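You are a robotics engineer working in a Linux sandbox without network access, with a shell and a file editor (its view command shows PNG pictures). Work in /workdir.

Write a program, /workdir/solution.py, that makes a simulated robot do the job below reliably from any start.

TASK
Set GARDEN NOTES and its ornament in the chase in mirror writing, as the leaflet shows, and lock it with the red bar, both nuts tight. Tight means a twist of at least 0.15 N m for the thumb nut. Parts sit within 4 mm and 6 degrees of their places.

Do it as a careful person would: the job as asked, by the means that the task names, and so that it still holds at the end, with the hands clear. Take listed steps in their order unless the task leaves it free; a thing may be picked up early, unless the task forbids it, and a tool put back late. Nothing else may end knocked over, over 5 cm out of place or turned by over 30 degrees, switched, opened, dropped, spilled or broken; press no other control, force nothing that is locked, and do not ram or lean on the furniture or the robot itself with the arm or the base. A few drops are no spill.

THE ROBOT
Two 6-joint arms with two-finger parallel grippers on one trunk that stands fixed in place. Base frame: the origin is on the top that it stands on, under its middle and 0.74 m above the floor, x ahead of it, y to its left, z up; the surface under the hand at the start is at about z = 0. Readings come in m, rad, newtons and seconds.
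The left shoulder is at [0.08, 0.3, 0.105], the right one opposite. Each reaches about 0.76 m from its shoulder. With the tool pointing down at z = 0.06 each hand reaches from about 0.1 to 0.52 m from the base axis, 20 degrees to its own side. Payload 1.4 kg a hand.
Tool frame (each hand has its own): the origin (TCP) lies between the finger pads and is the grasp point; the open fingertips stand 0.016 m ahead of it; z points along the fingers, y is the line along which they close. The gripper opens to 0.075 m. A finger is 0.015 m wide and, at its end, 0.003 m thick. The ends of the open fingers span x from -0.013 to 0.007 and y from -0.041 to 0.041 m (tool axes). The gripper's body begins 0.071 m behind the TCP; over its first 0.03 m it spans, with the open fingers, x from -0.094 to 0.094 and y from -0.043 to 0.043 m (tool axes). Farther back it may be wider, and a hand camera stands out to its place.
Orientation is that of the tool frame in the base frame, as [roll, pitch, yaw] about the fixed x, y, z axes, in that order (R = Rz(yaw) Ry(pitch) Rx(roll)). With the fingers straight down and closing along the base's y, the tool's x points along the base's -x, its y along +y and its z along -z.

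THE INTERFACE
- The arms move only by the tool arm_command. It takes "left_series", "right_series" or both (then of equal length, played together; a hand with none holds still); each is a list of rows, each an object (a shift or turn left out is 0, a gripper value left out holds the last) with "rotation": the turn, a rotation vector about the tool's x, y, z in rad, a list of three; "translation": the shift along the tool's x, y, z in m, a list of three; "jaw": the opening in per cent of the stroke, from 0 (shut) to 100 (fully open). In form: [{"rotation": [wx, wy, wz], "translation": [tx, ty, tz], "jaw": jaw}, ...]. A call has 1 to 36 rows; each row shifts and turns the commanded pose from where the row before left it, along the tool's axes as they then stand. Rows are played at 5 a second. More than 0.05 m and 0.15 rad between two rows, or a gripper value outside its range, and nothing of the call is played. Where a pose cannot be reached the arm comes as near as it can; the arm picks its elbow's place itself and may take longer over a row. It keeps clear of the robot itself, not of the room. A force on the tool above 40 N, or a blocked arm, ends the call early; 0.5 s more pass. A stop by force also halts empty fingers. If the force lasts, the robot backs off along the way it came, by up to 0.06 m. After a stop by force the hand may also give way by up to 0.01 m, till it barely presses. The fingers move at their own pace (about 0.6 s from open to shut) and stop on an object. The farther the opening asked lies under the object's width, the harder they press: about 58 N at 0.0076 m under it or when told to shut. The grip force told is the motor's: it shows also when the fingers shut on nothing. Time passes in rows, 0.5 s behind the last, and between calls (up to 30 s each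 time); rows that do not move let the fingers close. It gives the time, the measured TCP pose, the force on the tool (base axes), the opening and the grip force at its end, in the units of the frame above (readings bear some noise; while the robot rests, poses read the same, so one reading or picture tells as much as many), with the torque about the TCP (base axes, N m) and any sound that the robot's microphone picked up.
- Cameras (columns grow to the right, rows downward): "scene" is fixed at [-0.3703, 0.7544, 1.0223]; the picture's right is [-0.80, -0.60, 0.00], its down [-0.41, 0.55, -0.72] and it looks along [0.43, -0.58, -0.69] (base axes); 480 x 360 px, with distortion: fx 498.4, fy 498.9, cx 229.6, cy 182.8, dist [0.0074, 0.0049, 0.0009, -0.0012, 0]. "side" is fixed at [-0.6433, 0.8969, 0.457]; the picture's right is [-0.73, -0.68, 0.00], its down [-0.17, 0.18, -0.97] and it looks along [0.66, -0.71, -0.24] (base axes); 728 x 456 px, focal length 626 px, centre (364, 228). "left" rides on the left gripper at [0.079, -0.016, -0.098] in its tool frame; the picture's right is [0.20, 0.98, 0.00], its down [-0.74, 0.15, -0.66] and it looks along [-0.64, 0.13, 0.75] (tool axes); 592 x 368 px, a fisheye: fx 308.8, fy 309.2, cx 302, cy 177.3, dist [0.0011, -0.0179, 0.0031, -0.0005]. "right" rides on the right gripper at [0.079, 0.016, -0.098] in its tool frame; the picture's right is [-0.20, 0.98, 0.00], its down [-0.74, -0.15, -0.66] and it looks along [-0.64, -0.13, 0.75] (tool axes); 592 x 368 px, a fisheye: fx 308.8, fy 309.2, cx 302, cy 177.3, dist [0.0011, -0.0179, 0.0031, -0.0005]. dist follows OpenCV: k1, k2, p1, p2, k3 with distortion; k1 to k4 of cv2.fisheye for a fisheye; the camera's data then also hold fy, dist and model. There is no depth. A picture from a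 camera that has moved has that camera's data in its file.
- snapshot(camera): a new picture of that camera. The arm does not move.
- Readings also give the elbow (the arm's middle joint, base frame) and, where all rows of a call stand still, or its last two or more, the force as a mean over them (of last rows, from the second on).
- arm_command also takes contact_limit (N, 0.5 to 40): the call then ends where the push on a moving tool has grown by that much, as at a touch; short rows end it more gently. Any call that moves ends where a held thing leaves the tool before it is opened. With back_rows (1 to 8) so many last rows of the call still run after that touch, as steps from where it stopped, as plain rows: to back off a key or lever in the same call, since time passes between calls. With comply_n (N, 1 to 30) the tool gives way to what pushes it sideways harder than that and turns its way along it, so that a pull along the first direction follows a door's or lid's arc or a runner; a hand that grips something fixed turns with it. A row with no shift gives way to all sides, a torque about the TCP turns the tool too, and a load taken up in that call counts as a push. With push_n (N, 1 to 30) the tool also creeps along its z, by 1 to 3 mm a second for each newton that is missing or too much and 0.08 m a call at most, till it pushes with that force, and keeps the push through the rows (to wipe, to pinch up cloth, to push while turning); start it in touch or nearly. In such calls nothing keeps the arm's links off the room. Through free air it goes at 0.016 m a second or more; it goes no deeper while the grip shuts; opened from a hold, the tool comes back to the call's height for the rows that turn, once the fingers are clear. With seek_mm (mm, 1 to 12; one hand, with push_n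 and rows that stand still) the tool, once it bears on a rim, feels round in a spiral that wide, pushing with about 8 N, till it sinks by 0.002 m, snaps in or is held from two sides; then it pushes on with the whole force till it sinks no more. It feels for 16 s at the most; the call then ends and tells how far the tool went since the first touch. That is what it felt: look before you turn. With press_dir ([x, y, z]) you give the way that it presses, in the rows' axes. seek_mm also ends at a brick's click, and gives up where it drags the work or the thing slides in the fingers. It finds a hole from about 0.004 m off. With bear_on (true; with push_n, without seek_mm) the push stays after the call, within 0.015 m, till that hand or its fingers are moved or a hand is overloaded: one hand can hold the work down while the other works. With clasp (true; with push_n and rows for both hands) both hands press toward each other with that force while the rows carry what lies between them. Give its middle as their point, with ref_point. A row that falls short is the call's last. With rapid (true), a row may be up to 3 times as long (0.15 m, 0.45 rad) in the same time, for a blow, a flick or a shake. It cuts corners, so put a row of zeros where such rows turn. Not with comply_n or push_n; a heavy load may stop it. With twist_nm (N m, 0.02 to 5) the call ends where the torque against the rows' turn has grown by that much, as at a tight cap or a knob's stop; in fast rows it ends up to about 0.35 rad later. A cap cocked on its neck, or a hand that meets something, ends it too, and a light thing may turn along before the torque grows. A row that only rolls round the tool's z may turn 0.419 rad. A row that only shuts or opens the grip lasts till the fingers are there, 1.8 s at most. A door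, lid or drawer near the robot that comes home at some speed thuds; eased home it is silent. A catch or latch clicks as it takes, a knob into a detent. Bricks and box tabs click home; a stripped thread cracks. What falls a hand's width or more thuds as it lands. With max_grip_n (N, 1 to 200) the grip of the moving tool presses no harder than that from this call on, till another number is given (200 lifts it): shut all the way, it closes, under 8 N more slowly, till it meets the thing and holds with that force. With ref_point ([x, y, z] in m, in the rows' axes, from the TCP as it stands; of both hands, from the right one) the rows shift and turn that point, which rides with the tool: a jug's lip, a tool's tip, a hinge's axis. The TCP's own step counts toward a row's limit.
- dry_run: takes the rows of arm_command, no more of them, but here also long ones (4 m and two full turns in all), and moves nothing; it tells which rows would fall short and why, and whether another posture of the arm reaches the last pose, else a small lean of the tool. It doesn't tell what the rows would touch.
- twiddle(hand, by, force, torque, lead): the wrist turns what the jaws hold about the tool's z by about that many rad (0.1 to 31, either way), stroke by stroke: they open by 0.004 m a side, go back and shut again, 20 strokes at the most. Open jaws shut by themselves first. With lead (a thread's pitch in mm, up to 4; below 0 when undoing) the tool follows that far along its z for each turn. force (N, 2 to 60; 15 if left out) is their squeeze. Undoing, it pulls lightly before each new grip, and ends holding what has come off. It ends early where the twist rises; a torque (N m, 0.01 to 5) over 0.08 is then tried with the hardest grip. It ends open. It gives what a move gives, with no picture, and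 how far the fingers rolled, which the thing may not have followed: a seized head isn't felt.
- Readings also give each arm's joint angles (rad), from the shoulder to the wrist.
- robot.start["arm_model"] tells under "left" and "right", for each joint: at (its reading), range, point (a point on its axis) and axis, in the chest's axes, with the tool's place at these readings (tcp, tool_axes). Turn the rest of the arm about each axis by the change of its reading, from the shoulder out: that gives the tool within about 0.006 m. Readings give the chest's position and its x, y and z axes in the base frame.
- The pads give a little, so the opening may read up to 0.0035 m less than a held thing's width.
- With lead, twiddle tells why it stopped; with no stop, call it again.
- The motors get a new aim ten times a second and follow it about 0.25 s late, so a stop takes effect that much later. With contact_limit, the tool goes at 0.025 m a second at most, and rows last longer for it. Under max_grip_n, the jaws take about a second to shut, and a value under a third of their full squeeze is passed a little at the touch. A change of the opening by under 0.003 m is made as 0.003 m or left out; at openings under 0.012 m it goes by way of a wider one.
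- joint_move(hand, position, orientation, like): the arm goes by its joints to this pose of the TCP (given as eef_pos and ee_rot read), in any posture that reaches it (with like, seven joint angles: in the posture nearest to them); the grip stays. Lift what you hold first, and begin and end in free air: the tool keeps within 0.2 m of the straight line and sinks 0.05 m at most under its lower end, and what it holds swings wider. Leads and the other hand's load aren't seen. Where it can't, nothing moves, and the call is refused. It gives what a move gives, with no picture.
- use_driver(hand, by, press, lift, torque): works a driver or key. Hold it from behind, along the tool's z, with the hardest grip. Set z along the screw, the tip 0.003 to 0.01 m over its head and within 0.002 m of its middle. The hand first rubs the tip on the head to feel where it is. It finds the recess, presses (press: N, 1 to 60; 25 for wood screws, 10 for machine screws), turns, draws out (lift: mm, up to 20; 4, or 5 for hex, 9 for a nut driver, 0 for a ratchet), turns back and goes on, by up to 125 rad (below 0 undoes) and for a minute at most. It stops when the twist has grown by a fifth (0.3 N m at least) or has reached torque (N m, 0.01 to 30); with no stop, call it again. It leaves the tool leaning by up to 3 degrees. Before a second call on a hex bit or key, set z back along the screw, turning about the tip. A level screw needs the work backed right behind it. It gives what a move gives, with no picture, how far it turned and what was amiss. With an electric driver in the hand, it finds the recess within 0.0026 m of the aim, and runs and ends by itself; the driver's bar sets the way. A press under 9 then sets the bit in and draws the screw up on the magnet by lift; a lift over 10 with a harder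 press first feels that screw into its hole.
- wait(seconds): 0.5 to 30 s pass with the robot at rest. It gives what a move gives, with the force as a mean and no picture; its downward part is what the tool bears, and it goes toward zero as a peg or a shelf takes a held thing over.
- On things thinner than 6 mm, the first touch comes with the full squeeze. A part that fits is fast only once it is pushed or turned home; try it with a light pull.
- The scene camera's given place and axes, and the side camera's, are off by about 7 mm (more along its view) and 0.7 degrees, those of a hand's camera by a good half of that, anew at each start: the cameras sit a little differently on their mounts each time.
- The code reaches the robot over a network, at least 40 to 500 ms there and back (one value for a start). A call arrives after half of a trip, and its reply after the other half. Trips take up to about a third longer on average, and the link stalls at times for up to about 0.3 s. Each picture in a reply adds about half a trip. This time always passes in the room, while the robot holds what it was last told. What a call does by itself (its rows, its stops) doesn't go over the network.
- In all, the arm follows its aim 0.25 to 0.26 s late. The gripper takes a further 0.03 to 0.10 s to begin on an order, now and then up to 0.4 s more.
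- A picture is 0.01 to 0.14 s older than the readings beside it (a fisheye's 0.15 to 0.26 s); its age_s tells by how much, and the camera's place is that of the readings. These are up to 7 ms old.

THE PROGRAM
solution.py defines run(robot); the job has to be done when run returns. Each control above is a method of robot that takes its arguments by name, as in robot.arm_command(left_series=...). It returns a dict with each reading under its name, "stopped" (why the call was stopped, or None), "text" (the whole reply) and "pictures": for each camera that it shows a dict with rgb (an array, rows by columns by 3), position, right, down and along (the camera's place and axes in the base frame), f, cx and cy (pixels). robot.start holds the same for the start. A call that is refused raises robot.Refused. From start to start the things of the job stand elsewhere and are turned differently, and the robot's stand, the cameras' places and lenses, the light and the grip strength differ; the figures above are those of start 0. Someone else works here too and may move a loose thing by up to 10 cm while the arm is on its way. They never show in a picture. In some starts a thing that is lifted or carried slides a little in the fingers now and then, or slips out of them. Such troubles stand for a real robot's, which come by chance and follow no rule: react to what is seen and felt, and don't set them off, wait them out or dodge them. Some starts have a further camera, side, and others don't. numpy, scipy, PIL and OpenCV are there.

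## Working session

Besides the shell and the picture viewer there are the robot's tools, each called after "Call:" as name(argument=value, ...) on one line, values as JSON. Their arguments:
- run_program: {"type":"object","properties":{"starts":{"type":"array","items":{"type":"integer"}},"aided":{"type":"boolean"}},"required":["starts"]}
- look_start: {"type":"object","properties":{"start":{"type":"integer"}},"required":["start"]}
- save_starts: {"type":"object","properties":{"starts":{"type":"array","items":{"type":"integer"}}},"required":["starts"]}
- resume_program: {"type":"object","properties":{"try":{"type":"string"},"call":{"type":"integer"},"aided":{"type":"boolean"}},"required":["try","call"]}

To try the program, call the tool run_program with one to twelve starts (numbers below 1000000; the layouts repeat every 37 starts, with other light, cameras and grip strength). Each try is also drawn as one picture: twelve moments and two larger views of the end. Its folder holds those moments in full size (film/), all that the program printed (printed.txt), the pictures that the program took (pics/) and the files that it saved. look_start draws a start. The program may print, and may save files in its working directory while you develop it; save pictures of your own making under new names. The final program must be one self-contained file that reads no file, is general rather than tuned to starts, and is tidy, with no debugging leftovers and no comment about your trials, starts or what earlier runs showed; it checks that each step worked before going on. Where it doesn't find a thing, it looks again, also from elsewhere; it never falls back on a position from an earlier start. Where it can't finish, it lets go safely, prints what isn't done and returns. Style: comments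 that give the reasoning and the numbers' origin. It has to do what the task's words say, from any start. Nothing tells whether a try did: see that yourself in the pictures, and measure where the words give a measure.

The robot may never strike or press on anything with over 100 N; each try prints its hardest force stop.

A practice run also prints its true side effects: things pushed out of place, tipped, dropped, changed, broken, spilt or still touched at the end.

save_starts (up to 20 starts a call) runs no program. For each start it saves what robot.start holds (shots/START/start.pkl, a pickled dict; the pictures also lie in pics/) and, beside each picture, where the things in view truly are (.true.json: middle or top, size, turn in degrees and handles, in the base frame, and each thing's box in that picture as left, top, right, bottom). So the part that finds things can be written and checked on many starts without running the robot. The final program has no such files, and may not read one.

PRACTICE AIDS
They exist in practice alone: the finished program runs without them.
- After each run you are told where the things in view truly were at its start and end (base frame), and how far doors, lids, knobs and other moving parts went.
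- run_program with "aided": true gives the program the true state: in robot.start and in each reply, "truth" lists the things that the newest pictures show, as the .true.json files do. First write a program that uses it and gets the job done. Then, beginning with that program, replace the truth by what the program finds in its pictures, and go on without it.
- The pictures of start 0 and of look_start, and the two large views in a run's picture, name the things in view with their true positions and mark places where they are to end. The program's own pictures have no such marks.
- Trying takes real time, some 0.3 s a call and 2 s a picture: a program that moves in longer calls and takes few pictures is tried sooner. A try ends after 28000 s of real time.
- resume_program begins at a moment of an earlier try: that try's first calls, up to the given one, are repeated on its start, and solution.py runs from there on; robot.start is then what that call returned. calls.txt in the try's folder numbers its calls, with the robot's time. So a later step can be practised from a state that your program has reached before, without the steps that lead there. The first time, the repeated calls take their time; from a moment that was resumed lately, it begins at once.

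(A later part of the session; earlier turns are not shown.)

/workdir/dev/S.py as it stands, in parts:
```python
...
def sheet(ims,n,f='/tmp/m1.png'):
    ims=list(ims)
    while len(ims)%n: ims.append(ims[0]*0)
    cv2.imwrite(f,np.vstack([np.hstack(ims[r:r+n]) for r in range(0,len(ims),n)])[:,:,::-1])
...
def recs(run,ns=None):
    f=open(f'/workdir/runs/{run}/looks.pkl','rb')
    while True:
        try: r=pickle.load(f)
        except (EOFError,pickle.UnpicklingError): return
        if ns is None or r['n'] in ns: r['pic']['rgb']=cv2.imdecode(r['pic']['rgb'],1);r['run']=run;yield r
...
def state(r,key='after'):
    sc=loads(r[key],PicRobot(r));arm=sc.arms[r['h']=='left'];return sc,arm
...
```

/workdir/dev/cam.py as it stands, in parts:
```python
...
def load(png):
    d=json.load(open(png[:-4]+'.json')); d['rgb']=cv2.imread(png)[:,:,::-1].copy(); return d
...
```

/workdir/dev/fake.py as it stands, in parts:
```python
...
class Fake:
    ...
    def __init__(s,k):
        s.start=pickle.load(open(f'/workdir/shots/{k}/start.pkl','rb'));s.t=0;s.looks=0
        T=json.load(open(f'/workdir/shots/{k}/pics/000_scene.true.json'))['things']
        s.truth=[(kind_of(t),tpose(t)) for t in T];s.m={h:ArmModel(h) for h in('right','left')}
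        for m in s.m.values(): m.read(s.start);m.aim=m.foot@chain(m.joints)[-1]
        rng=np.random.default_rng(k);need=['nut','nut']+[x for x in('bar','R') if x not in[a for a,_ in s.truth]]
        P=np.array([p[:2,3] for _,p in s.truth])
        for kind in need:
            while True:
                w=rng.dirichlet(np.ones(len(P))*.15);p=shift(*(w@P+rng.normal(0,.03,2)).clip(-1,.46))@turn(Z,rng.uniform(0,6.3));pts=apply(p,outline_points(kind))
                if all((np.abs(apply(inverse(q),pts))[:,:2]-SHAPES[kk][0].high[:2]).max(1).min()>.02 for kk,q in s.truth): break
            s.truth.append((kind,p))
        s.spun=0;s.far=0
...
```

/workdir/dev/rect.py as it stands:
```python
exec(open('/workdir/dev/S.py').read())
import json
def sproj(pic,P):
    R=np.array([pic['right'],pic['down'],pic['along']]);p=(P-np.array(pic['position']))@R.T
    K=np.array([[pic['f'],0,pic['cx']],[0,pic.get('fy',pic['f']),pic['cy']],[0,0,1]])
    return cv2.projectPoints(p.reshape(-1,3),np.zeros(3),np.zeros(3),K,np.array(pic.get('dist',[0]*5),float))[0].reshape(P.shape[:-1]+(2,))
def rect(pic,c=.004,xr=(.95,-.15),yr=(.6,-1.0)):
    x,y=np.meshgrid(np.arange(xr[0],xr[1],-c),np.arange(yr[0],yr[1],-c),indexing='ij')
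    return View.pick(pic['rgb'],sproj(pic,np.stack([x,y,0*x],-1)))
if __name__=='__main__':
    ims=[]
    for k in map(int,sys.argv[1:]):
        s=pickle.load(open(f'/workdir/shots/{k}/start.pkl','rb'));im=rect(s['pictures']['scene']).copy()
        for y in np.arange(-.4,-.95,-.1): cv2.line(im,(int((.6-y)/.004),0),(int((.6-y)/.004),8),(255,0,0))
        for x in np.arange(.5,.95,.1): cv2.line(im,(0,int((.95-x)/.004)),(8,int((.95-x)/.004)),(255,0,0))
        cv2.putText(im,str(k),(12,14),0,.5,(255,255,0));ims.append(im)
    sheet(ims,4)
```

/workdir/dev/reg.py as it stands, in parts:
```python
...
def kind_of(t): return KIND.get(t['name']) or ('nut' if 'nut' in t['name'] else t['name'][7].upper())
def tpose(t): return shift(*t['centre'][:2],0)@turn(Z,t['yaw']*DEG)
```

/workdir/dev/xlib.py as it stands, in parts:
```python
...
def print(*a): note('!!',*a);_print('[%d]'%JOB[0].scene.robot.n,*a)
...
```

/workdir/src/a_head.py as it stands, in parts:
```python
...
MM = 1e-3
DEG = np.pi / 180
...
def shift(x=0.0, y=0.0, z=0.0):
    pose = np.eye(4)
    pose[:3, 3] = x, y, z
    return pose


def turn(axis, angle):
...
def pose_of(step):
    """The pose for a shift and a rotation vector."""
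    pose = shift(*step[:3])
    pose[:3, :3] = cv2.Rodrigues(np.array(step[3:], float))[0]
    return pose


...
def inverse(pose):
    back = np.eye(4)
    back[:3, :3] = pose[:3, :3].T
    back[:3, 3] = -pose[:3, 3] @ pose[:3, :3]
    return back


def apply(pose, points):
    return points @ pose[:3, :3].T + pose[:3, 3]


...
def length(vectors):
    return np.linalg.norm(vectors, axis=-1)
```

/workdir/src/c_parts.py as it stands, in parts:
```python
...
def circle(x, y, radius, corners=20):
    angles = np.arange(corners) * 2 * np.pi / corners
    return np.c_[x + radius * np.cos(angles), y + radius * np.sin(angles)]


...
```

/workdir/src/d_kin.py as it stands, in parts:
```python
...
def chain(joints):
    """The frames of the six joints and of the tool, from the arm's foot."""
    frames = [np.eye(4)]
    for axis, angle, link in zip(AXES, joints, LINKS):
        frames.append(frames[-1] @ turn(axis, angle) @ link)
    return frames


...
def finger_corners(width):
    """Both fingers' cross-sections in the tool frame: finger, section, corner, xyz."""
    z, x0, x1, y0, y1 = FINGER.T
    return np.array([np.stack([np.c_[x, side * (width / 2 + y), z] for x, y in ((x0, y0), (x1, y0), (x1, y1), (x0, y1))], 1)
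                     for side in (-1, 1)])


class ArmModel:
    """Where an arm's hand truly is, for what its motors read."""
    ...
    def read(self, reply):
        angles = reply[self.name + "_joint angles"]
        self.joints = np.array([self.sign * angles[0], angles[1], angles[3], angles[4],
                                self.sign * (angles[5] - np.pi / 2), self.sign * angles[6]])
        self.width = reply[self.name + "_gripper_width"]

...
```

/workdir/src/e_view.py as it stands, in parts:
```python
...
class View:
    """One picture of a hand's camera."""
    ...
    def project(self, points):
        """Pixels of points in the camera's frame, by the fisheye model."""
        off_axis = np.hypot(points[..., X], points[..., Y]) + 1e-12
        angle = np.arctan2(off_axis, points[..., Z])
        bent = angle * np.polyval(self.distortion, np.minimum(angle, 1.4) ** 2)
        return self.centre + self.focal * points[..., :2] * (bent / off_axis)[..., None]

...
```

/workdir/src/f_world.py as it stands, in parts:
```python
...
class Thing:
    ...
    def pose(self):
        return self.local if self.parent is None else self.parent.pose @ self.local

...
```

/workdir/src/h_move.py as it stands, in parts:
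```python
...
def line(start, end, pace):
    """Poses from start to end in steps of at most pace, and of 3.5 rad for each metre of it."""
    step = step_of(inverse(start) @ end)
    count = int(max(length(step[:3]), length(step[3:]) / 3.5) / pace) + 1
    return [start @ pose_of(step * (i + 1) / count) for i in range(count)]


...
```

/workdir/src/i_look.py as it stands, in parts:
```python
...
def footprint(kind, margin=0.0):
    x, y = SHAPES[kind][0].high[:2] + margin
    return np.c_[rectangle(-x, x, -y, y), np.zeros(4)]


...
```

```bash
cd /workdir && cat > /tmp/t6.py <<'E'
exec(open('/workdir/dev/S.py').read())
out=[]
for run in '021_start37 021_start49 021_start67 021_start78'.split():
    for r in recs(run):
        sc,a=state(r);o=sc.arms[r['h']=='right'];v=View(r['pic']);cam=a.pose@a.mount
        P=apply(inverse(cam)@o.pose,np.array([[-.04,0,-.1],[-.12,0,-.2],[0,0,0]]));px=v.project(P)
        if (px>[15,15]).all() and (px<[577,290]).all() and (P[:,2]>0).all(): out.append((length(P[0]),run,r['n'],r['h'],apply(inverse(o.pose),cam[:3,3])*1e3))
for o in sorted(out,key=lambda o:o[0])[:40]: print('%.2f'%o[0],*o[1:])
E
python3 /tmp/t6.py; ls runs/008_start0 runs/008_start0/pics | head -80 | tr '\n' ' '
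```

```text
runs/008_start0: calls.txt film film.png log.pkl pics printed.txt solution.py  runs/008_start0/pics: 000_left.json 000_left.png 000_right.json 000_right.png 000_scene.json 000_scene.png 000_side.json 000_side.png 003_right.json 003_right.png 007_right.json 007_right.png 010_right.json 010_right.png 014_right.json 014_right.png 017_right.json 017_right.png 021_right.json 021_right.png 024_right.json 024_right.png 028_right.json 028_right.png 031_right.json 031_right.png 037_left.json 037_left.png 041_left.json 041_left.png 044_left.json 044_left.png 048_left.json 048_left.png 051_left.json 051_left.png 055_left.json 055_left.png 058_left.json 058_left.png 062_left.json 062_left.png 065_left.json 065_left.png 074_left.json 074_left.png 077_left.json 077_left.png 083_left.json 083_left.png 086_left.json 086_left.png 
```

```bash
cd /workdir && cat > /tmp/t6.py <<'E'
exec(open('/workdir/dev/S.py').read())
L=pickle.load(open('/workdir/runs/008_start0/log.pkl','rb'));print(type(L),L.keys() if isinstance(L,dict) else len(L))
log=L['log'];ims=[]
for e in log[-4:]:
    print(e['h'],e.get('tag'),[k for k in e['r'].keys()][:3],e['r']['right_eef_pos'],e['r']['right_ee_rot'],e['r']['right_gripper_width'],e['pic']['position'])
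    ims.append(cv2.resize(e['pic']['rgb'],None,fx=1.4,fy=1.4))
sheet(ims,2)
E
python3 /tmp/t6.py
```

```text
<class 'dict'> dict_keys(['log', 'start'])
left side ['stopped', 'text', 'time'] [0.2994, -0.0809, 0.0767] [3.141, 0.0, -3.135] 0.0 [0.3 0.2 0.1]
left side ['stopped', 'text', 'time'] [0.2998, -0.0799, 0.0755] [3.142, 0.007, -2.365] 0.0 [0.3 0.2 0.1]
left side ['stopped', 'text', 'time'] [0.2989, -0.0815, 0.0739] [-3.137, -0.007, -3.133] 0.0747 [0.3 0.2 0.1]
left side ['stopped', 'text', 'time'] [0.3005, -0.0791, 0.0757] [3.142, 0.009, -2.367] 0.0747 [0.3 0.2 0.1]
```

View /tmp/m1.png

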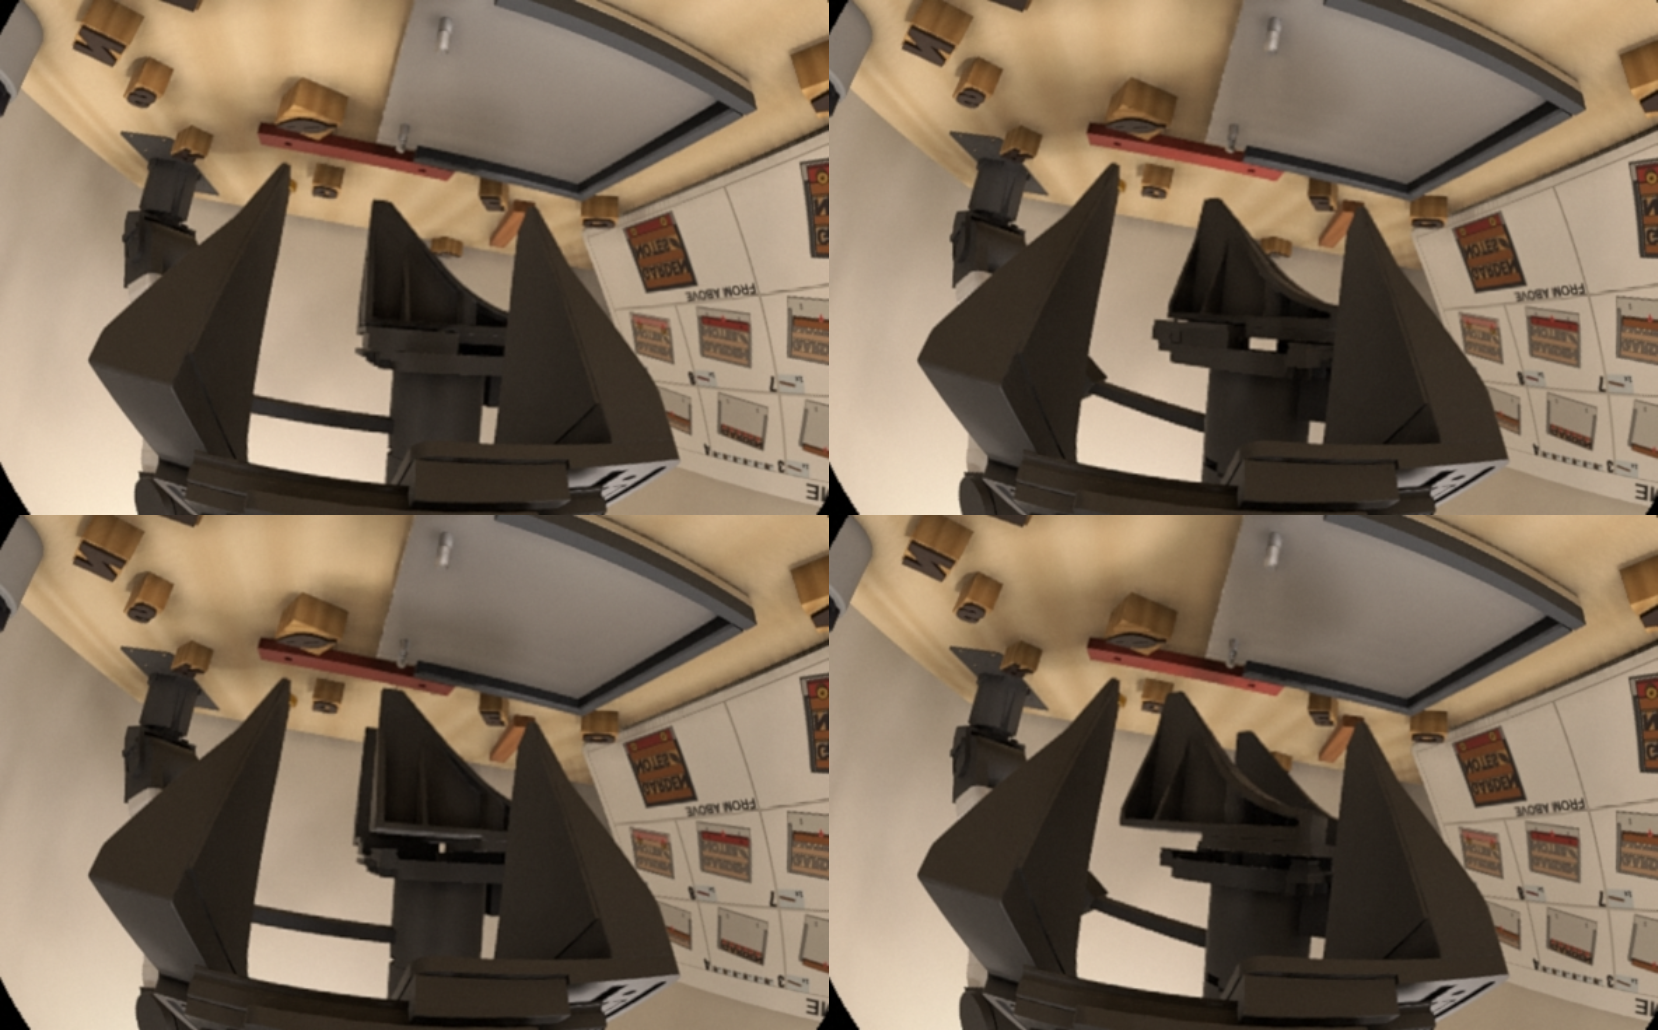

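```bash
cd /workdir && cat > dev/walls.py <<'E'
__name__='x'
exec(open('/workdir/dev/rect.py').read())
from scipy.optimize import least_squares
W={};ims=[]
for k in range(37):
    s=pickle.load(open(f'/workdir/shots/{k}/start.pkl','rb'));pic=dict(s['pictures']['scene'])
    T=json.load(open(f'/workdir/shots/{k}/pics/000_scene.true.json'))['things']
    if k==0: print(T[1].keys())
    C0=np.eye(4);C0[:3,:3]=np.array([pic['right'],pic['down'],pic['along']]).T;C0[:3,3]=pic['position']
    def cam(e):
        C=C0@pose_of(e);return dict(pic,position=C[:3,3],right=C[:3,0],down=C[:3,1],along=C[:3,2])
    def res(e):
        o=[]
        for t in T:
            c=np.array(list(itertools.product((-.5,.5),repeat=3)))*t['size'];u=sproj(cam(e),apply(shift(*t['centre'])@turn(Z,t['yaw']*DEG),c))
            b=[v for kk,v in t.items() if 'box' in kk][0];o+=list(np.r_[u.min(0),u.max(0)]-np.array(b)+.5)
        return np.r_[o,e[:3]/.01*.5,e[3:]/.012*.5]
    f=least_squares(res,np.zeros(6),loss='soft_l1',x_scale=.01);im=rect(cam(f.x),.002,(.8,0),(.6,-1.)).astype(np.float32)
    R,G,B=cv2.split(im);co=(B-R)/(B+R+6)
    d=co[:,4:]-co[:,:-4];p=np.median(d[150:350],0);j=500+p[500:].argmax();yw=.6-(j+2)*.002
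    d=co[:-4]-co[4:];p=np.percentile(d[100:180],85,axis=1);xl=.8-(100+p.argmax()+2)*.002
    near=sorted([(apply(tpose(t),footprint(kind_of(t)))[:,1].min()-yw,t['centre'][1]-yw,kind_of(t),t['centre'][0]) for t in T])[:2]
    print(k,'wall %.3f leaflet %.3f'%(yw,xl),'rms%.1f'%np.median(abs(f.fun)),' '.join('%s@%.2f edge %.0f mid %.0f;'%(n[2],n[3],n[0]*1e3,n[1]*1e3) for n in near));W[k]=yw,xl
    im=im.astype(np.uint8);cv2.line(im,(j+2,380),(j+2,400),(255,0,0));cv2.putText(im,str(k),(400,24),0,.8,(255,255,0),2);ims.append(cv2.resize(im[:,350:750],None,fx=.5,fy=.5,interpolation=cv2.INTER_AREA))
pickle.dump(W,open('/workdir/keep/walls.pkl','wb'));sheet(ims,8)
E
python3 dev/walls.py
```

```text
dict_keys(['name', 'centre', 'size', 'yaw', 'tilt', 'foot_top_z'])Traceback (most recent call last):
  File "/workdir/dev/walls.py", line 18, in <module>
    f=least_squares(res,np.zeros(6),loss='soft_l1',x_scale=.01);im=rect(cam(f.x),.002,(.8,0),(.6,-1.)).astype(np.float32)
    return func(*args, **kwargs)
    vector_fun = VectorFunction(
        fun_wrapped,
    ...<6 lines>...
        workers=workers
    )
    self._update_fun()
    ~~~~~~~~~~~~~~~~^^
    self.f = self.fun_wrapped(xp_copy(self.x))
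             ~~~~~~~~~~~~~~~~^^^^^^^^^^^^^^^^^
    return np.atleast_1d(self.fun(x))
                         ~~~~~~~~^^^
    return self.f(x, *self.args, **self.kwargs)
           ~~~~~~^^^^^^^^^^^^^^^^^^^^^^^^^^^^^^
  File "/workdir/dev/walls.py", line 16, in res
    b=[v for kk,v in t.items() if 'box' in kk][0];o+=list(np.r_[u.min(0),u.max(0)]-np.array(b)+.5)
      ~~~~~~~~~~~~~~~~~~~~~~~~~~~~~~~~~~~~~~~~^^^
IndexError: list index out of range
```

View /tmp/m1.png

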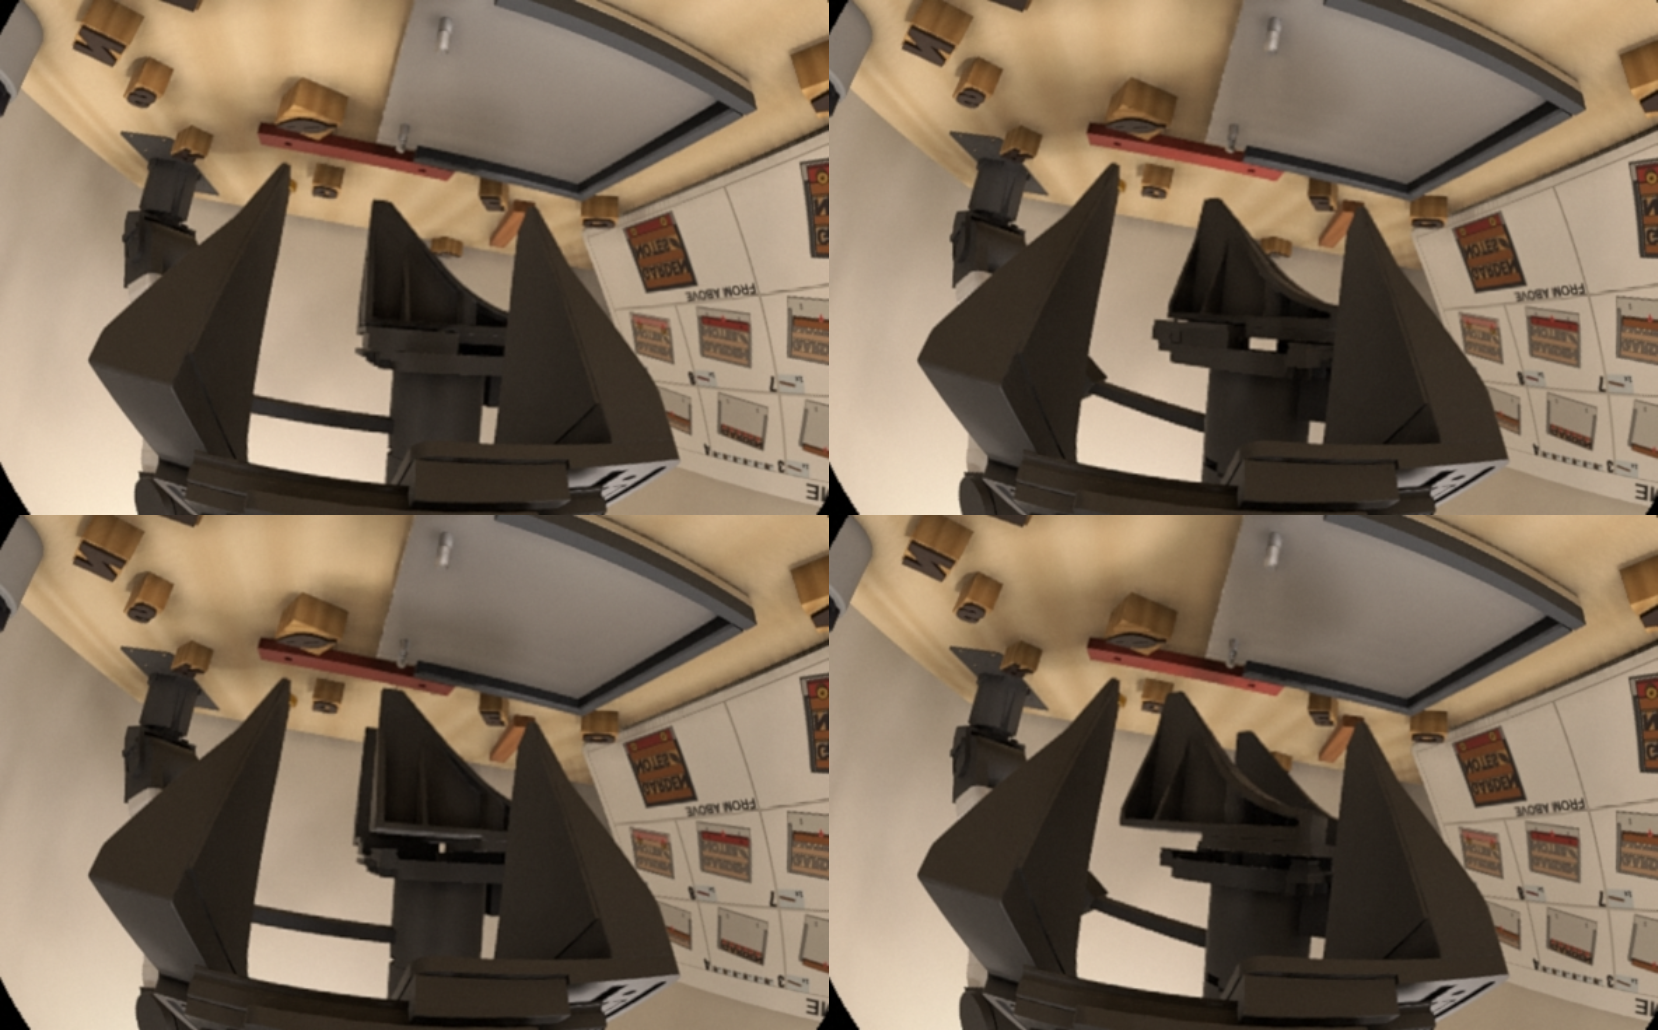

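```bash
cd /workdir && python3 -c "
import json
d=json.load(open('shots/0/pics/000_scene.true.json'));print({k:(str(v)[:300]) for k,v in d.items()})"
```

```text
{'time_s': '0.0', 'things': "[{'name': 'type chase', 'centre': [0.375, -0.03, 0.013], 'size': [0.182, 0.171, 0.027], 'yaw': -90.0, 'tilt': 0, 'foot_top_z': [0.0, 0.027], 'box': [167, 153, 233, 214]}, {'name': 'spacing stick', 'centre': [0.314, 0.156, 0.007], 'size': [0.16, 0.021, 0.013], 'yaw': 1.0, 'tilt': 0, 'foot_top_z': [0."}
```

```bash
cd /workdir && sed -i "s/        for t in T:/        for t in [t for t in T if 'box' in t and min(t['box'])>0]:/; /if k==0: print/d" dev/walls.py && python3 dev/walls.py
```

```text
0 wall -0.444 leaflet 0.536 rms0.3 N@0.42 edge 5 mid 27; stick@0.46 edge 91 mid 171;
1 wall -0.444 leaflet 0.538 rms0.4 stick@0.50 edge 33 mid 82; O@0.26 edge 51 mid 69;
2 wall -0.446 leaflet 0.536 rms0.4 R@0.21 edge 93 mid 113; stick@0.36 edge 106 mid 186;
3 wall -0.446 leaflet 0.482 rms0.3 G@0.17 edge 79 mid 100; stick@0.34 edge 100 mid 123;
4 wall -0.446 leaflet 0.536 rms0.3 G@0.40 edge 45 mid 67; stick@0.44 edge 112 mid 128;
5 wall -0.442 leaflet 0.538 rms0.4 stick@0.35 edge 85 mid 95; E@0.36 edge 170 mid 182;
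6 wall -0.444 leaflet 0.450 rms0.4 O@0.55 edge 111 mid 133; S@0.47 edge 120 mid 140;
7 wall -0.442 leaflet 0.446 rms0.4 stick@0.43 edge 16 mid 96; E@0.36 edge 85 mid 104;
8 wall -0.548 leaflet 0.536 rms0.3 stick@0.32 edge 45 mid 110; G@0.18 edge 141 mid 162;
9 wall -0.440 leaflet 0.532 rms0.4 stick@0.34 edge 37 mid 57; N@0.36 edge 105 mid 125;
10 wall -0.444 leaflet 0.536 rms0.3 O@0.20 edge 23 mid 39; stick@0.26 edge 134 mid 146;
11 wall -0.444 leaflet 0.538 rms0.4 N@0.37 edge 46 mid 63; stick@0.27 edge 95 mid 111;
12 wall -0.440 leaflet 0.540 rms0.4 R@0.44 edge 45 mid 65; G@0.37 edge 57 mid 78;
13 wall -0.446 leaflet 0.536 rms0.3 R@0.22 edge 42 mid 59; stick@0.39 edge 94 mid 109;
14 wall -0.444 leaflet 0.514 rms0.5 O@0.53 edge 46 mid 62; N@0.34 edge 66 mid 86;
15 wall -0.548 leaflet 0.534 rms0.3 stick@0.46 edge 131 mid 212; G@0.38 edge 172 mid 191;
16 wall -0.844 leaflet 0.526 rms0.3 stick@0.43 edge 100 mid 137; N@0.26 edge 129 mid 151;
17 wall -0.444 leaflet 0.536 rms0.4 stick@0.35 edge 8 mid 79; O@0.25 edge 119 mid 134;
18 wall -0.446 leaflet 0.538 rms0.3 O@0.35 edge 35 mid 55; stick@0.14 edge 101 mid 181;
19 wall -0.546 leaflet 0.538 rms0.3 S@0.20 edge 121 mid 135; stick@0.27 edge 139 mid 219;
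20 wall -0.542 leaflet 0.528 rms0.3 stick@0.21 edge 166 mid 226; N@0.47 edge 178 mid 200;
21 wall -0.444 leaflet 0.536 rms0.4 O@0.56 edge 54 mid 75; stick@0.25 edge 79 mid 138;
22 wall -0.642 leaflet 0.540 rms0.5 S@0.44 edge 34 mid 54; stick@0.14 edge 94 mid 173;
23 wall -0.442 leaflet 0.534 rms0.3 R@0.38 edge 65 mid 84; G@0.54 edge 120 mid 142;
24 wall -0.496 leaflet 0.486 rms0.3 stick@0.39 edge 105 mid 185; S@0.16 edge 137 mid 155;
25 wall -0.546 leaflet 0.492 rms0.4 stick@0.47 edge 85 mid 164; R@0.22 edge 128 mid 146;
26 wall -0.546 leaflet 0.538 rms0.4 stick@0.21 edge 56 mid 137; O@0.53 edge 57 mid 79;
27 wall -0.444 leaflet 0.534 rms0.3 stick@0.46 edge 50 mid 127; S@0.26 edge 104 mid 119;
28 wall -0.548 leaflet 0.486 rms0.4 G@0.18 edge 55 mid 74; R@0.24 edge 74 mid 95;
29 wall -0.446 leaflet 0.536 rms0.4 stick@0.37 edge 74 mid 104; R@0.34 edge 185 mid 205;
30 wall -0.544 leaflet 0.568 rms0.3 O@0.20 edge 62 mid 84; S@0.32 edge 84 mid 101;
31 wall -0.440 leaflet 0.510 rms0.3 stick@0.40 edge 9 mid 49; R@0.36 edge 120 mid 139;
32 wall -0.444 leaflet 0.536 rms0.5 stick@0.41 edge 63 mid 144; E@0.25 edge 90 mid 109;
33 wall -0.446 leaflet 0.536 rms0.4 stick@0.46 edge 18 mid 99; O@0.31 edge 77 mid 99;
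34 wall -0.542 leaflet 0.538 rms0.3 G@0.36 edge 108 mid 130; S@0.48 edge 114 mid 132;
35 wall -0.494 leaflet 0.438 rms0.4 stick@0.28 edge 58 mid 139; O@0.12 edge 98 mid 117;
36 wall -0.444 leaflet 0.538 rms0.4 stick@0.38 edge 83 mid 164; E@0.45 edge 121 mid 138;
```

```bash
cd /workdir && cat > dev/hull.py <<'E'
__name__='x'
exec(open('/workdir/dev/rect.py').read())
def box(x0,x1,y,z0,z1,yc=0): return np.array([(a,yc+b,c) for a in(x0,x1) for b in(-y,y) for c in(z0,z1)])*MM
def parts(a):
    F=[a.foot@f for f in chain(a.joints)];T=F[-1]
    ring=np.c_[circle(-44,0,30,8),np.zeros(8)]
    mot=np.array([(-x,32*np.cos(t),32*np.sin(t)) for x in(35,85) for t in np.arange(8)*np.pi/4])*MM
    return [apply(T,box(-94,12,43,-71,-101)),apply(T,box(68,100,14,-92,-124,16*a.sign)),apply(T,np.vstack([ring+[0,0,-101],ring+[0,0,-195]])*MM),apply(F[4],mot),
      apply(T,finger_corners(a.width)[0].reshape(-1,3)),apply(T,finger_corners(a.width)[1].reshape(-1,3))]
ims=[]
for k,c in[(0,'side'),(3,'side'),(6,'scene'),(14,'scene'),(10,'side'),(20,'side')]:
    s=pickle.load(open(f'/workdir/shots/{k}/start.pkl','rb'))
    if c not in s['pictures']: continue
    pic=s['pictures'][c]
    for h in('left','right'):
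        a=ArmModel(h);a.read(s);u0=sproj(pic,apply(a.pose,np.array([[-.02,0,-.13]])))[0];d=length(a.pose[:3,3]-np.array(pic['position']));z=330/(pic['f']*.33/d)
        M=np.array([[z,0,165-z*u0[0]],[0,z,165-z*u0[1]]]);im=cv2.warpAffine((255*(pic['rgb']/255.)**.6).astype(np.uint8),M,(330,330),flags=cv2.INTER_CUBIC)
        for P in parts(a): cv2.polylines(im,[cv2.convexHull(np.int32(sproj(pic,P)@M[:,:2].T+M[:,2]))],1,(0,255,0),1)
        ims.append(im)
sheet(ims,4)
E
python3 dev/hull.py
```

```text
(no output)
```

View /tmp/m1.png

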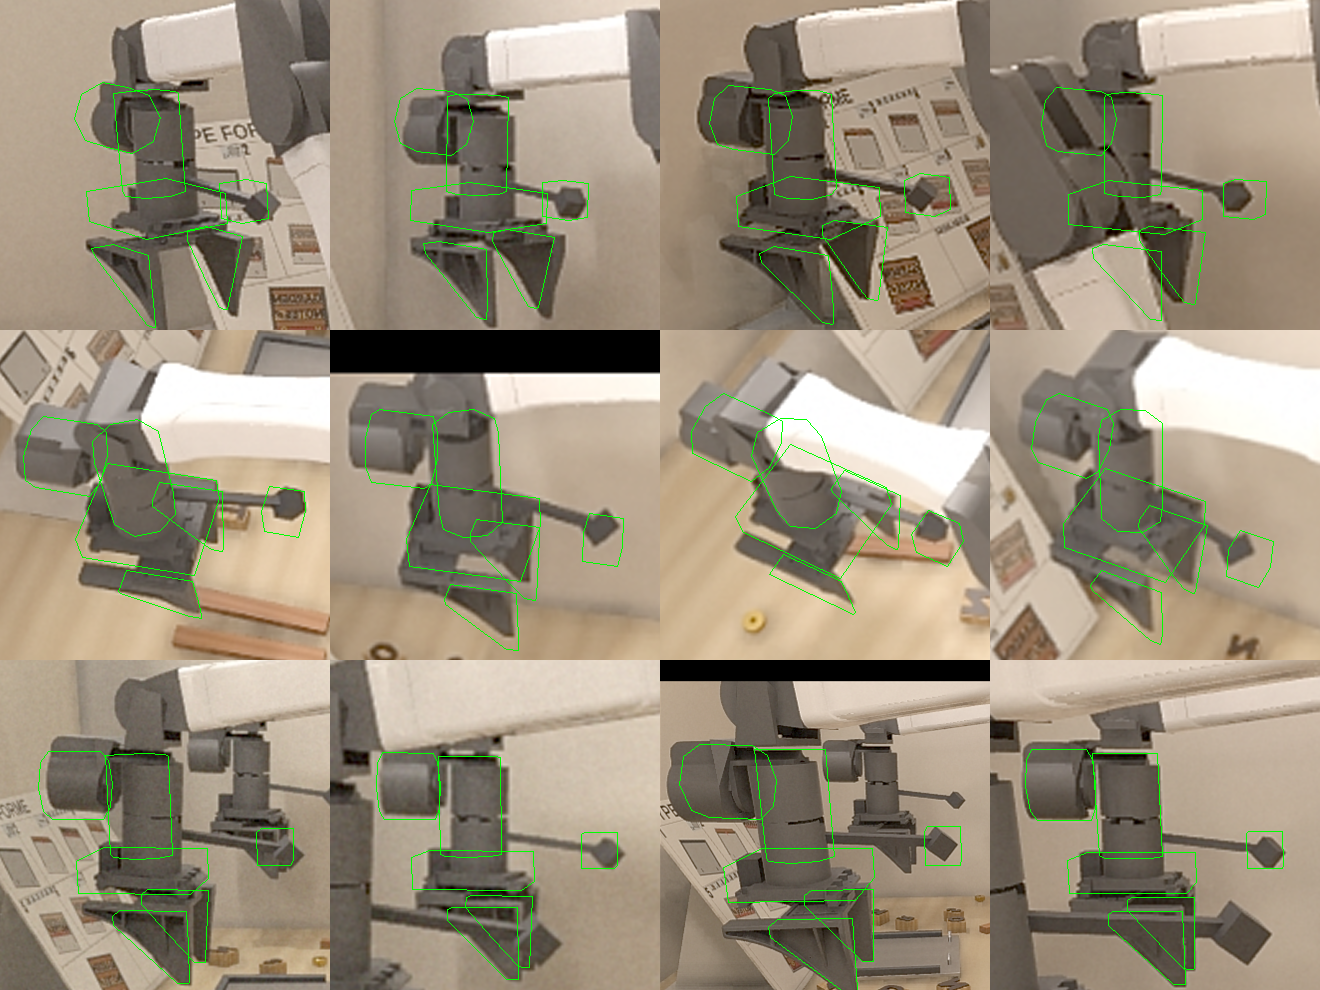

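```bash
cd /workdir; wc -l src/*.py; ls dev runs | head -80
```

```text
   77 src/a_head.py
   31 src/b_glyphs.py
  102 src/c_parts.py
  127 src/d_kin.py
  139 src/e_view.py
  210 src/f_world.py
  120 src/g_find.py
  138 src/h_move.py
  148 src/i_look.py
  185 src/j_plan.py
  187 src/k_hand.py
  295 src/l_job.py
 1759 total
dev:
S.py
boot.py
boxfit.py
build.sh
cam.py
data.py
ed.py
fake.py
fing.py
fsurvey.py
geo.py
glyph0.py
hull.py
k.py
kfit.py
kin0.py
maps.py
mosaic.py
old
prof.py
rect.py
reg.py
reinit.py
resid.py
shape.py
show.py
t_sight.py
v0.py
walls.py
xlib.py

runs:
003_start5
004_start0
005_start0
006_start0
007_start0
007_start12
007_start30
007_start5
008_start0
008_start2
008_start33
009_start0
010_start0
010_start5
011_start0
012_start0
013_start0
014_start0
015_start0
016_start0
016_start41
016_start77
017_start0
018_start0
019_start0
020_start0
020_start30
020_start5
021_start37
021_start49
021_start67
021_start78
```

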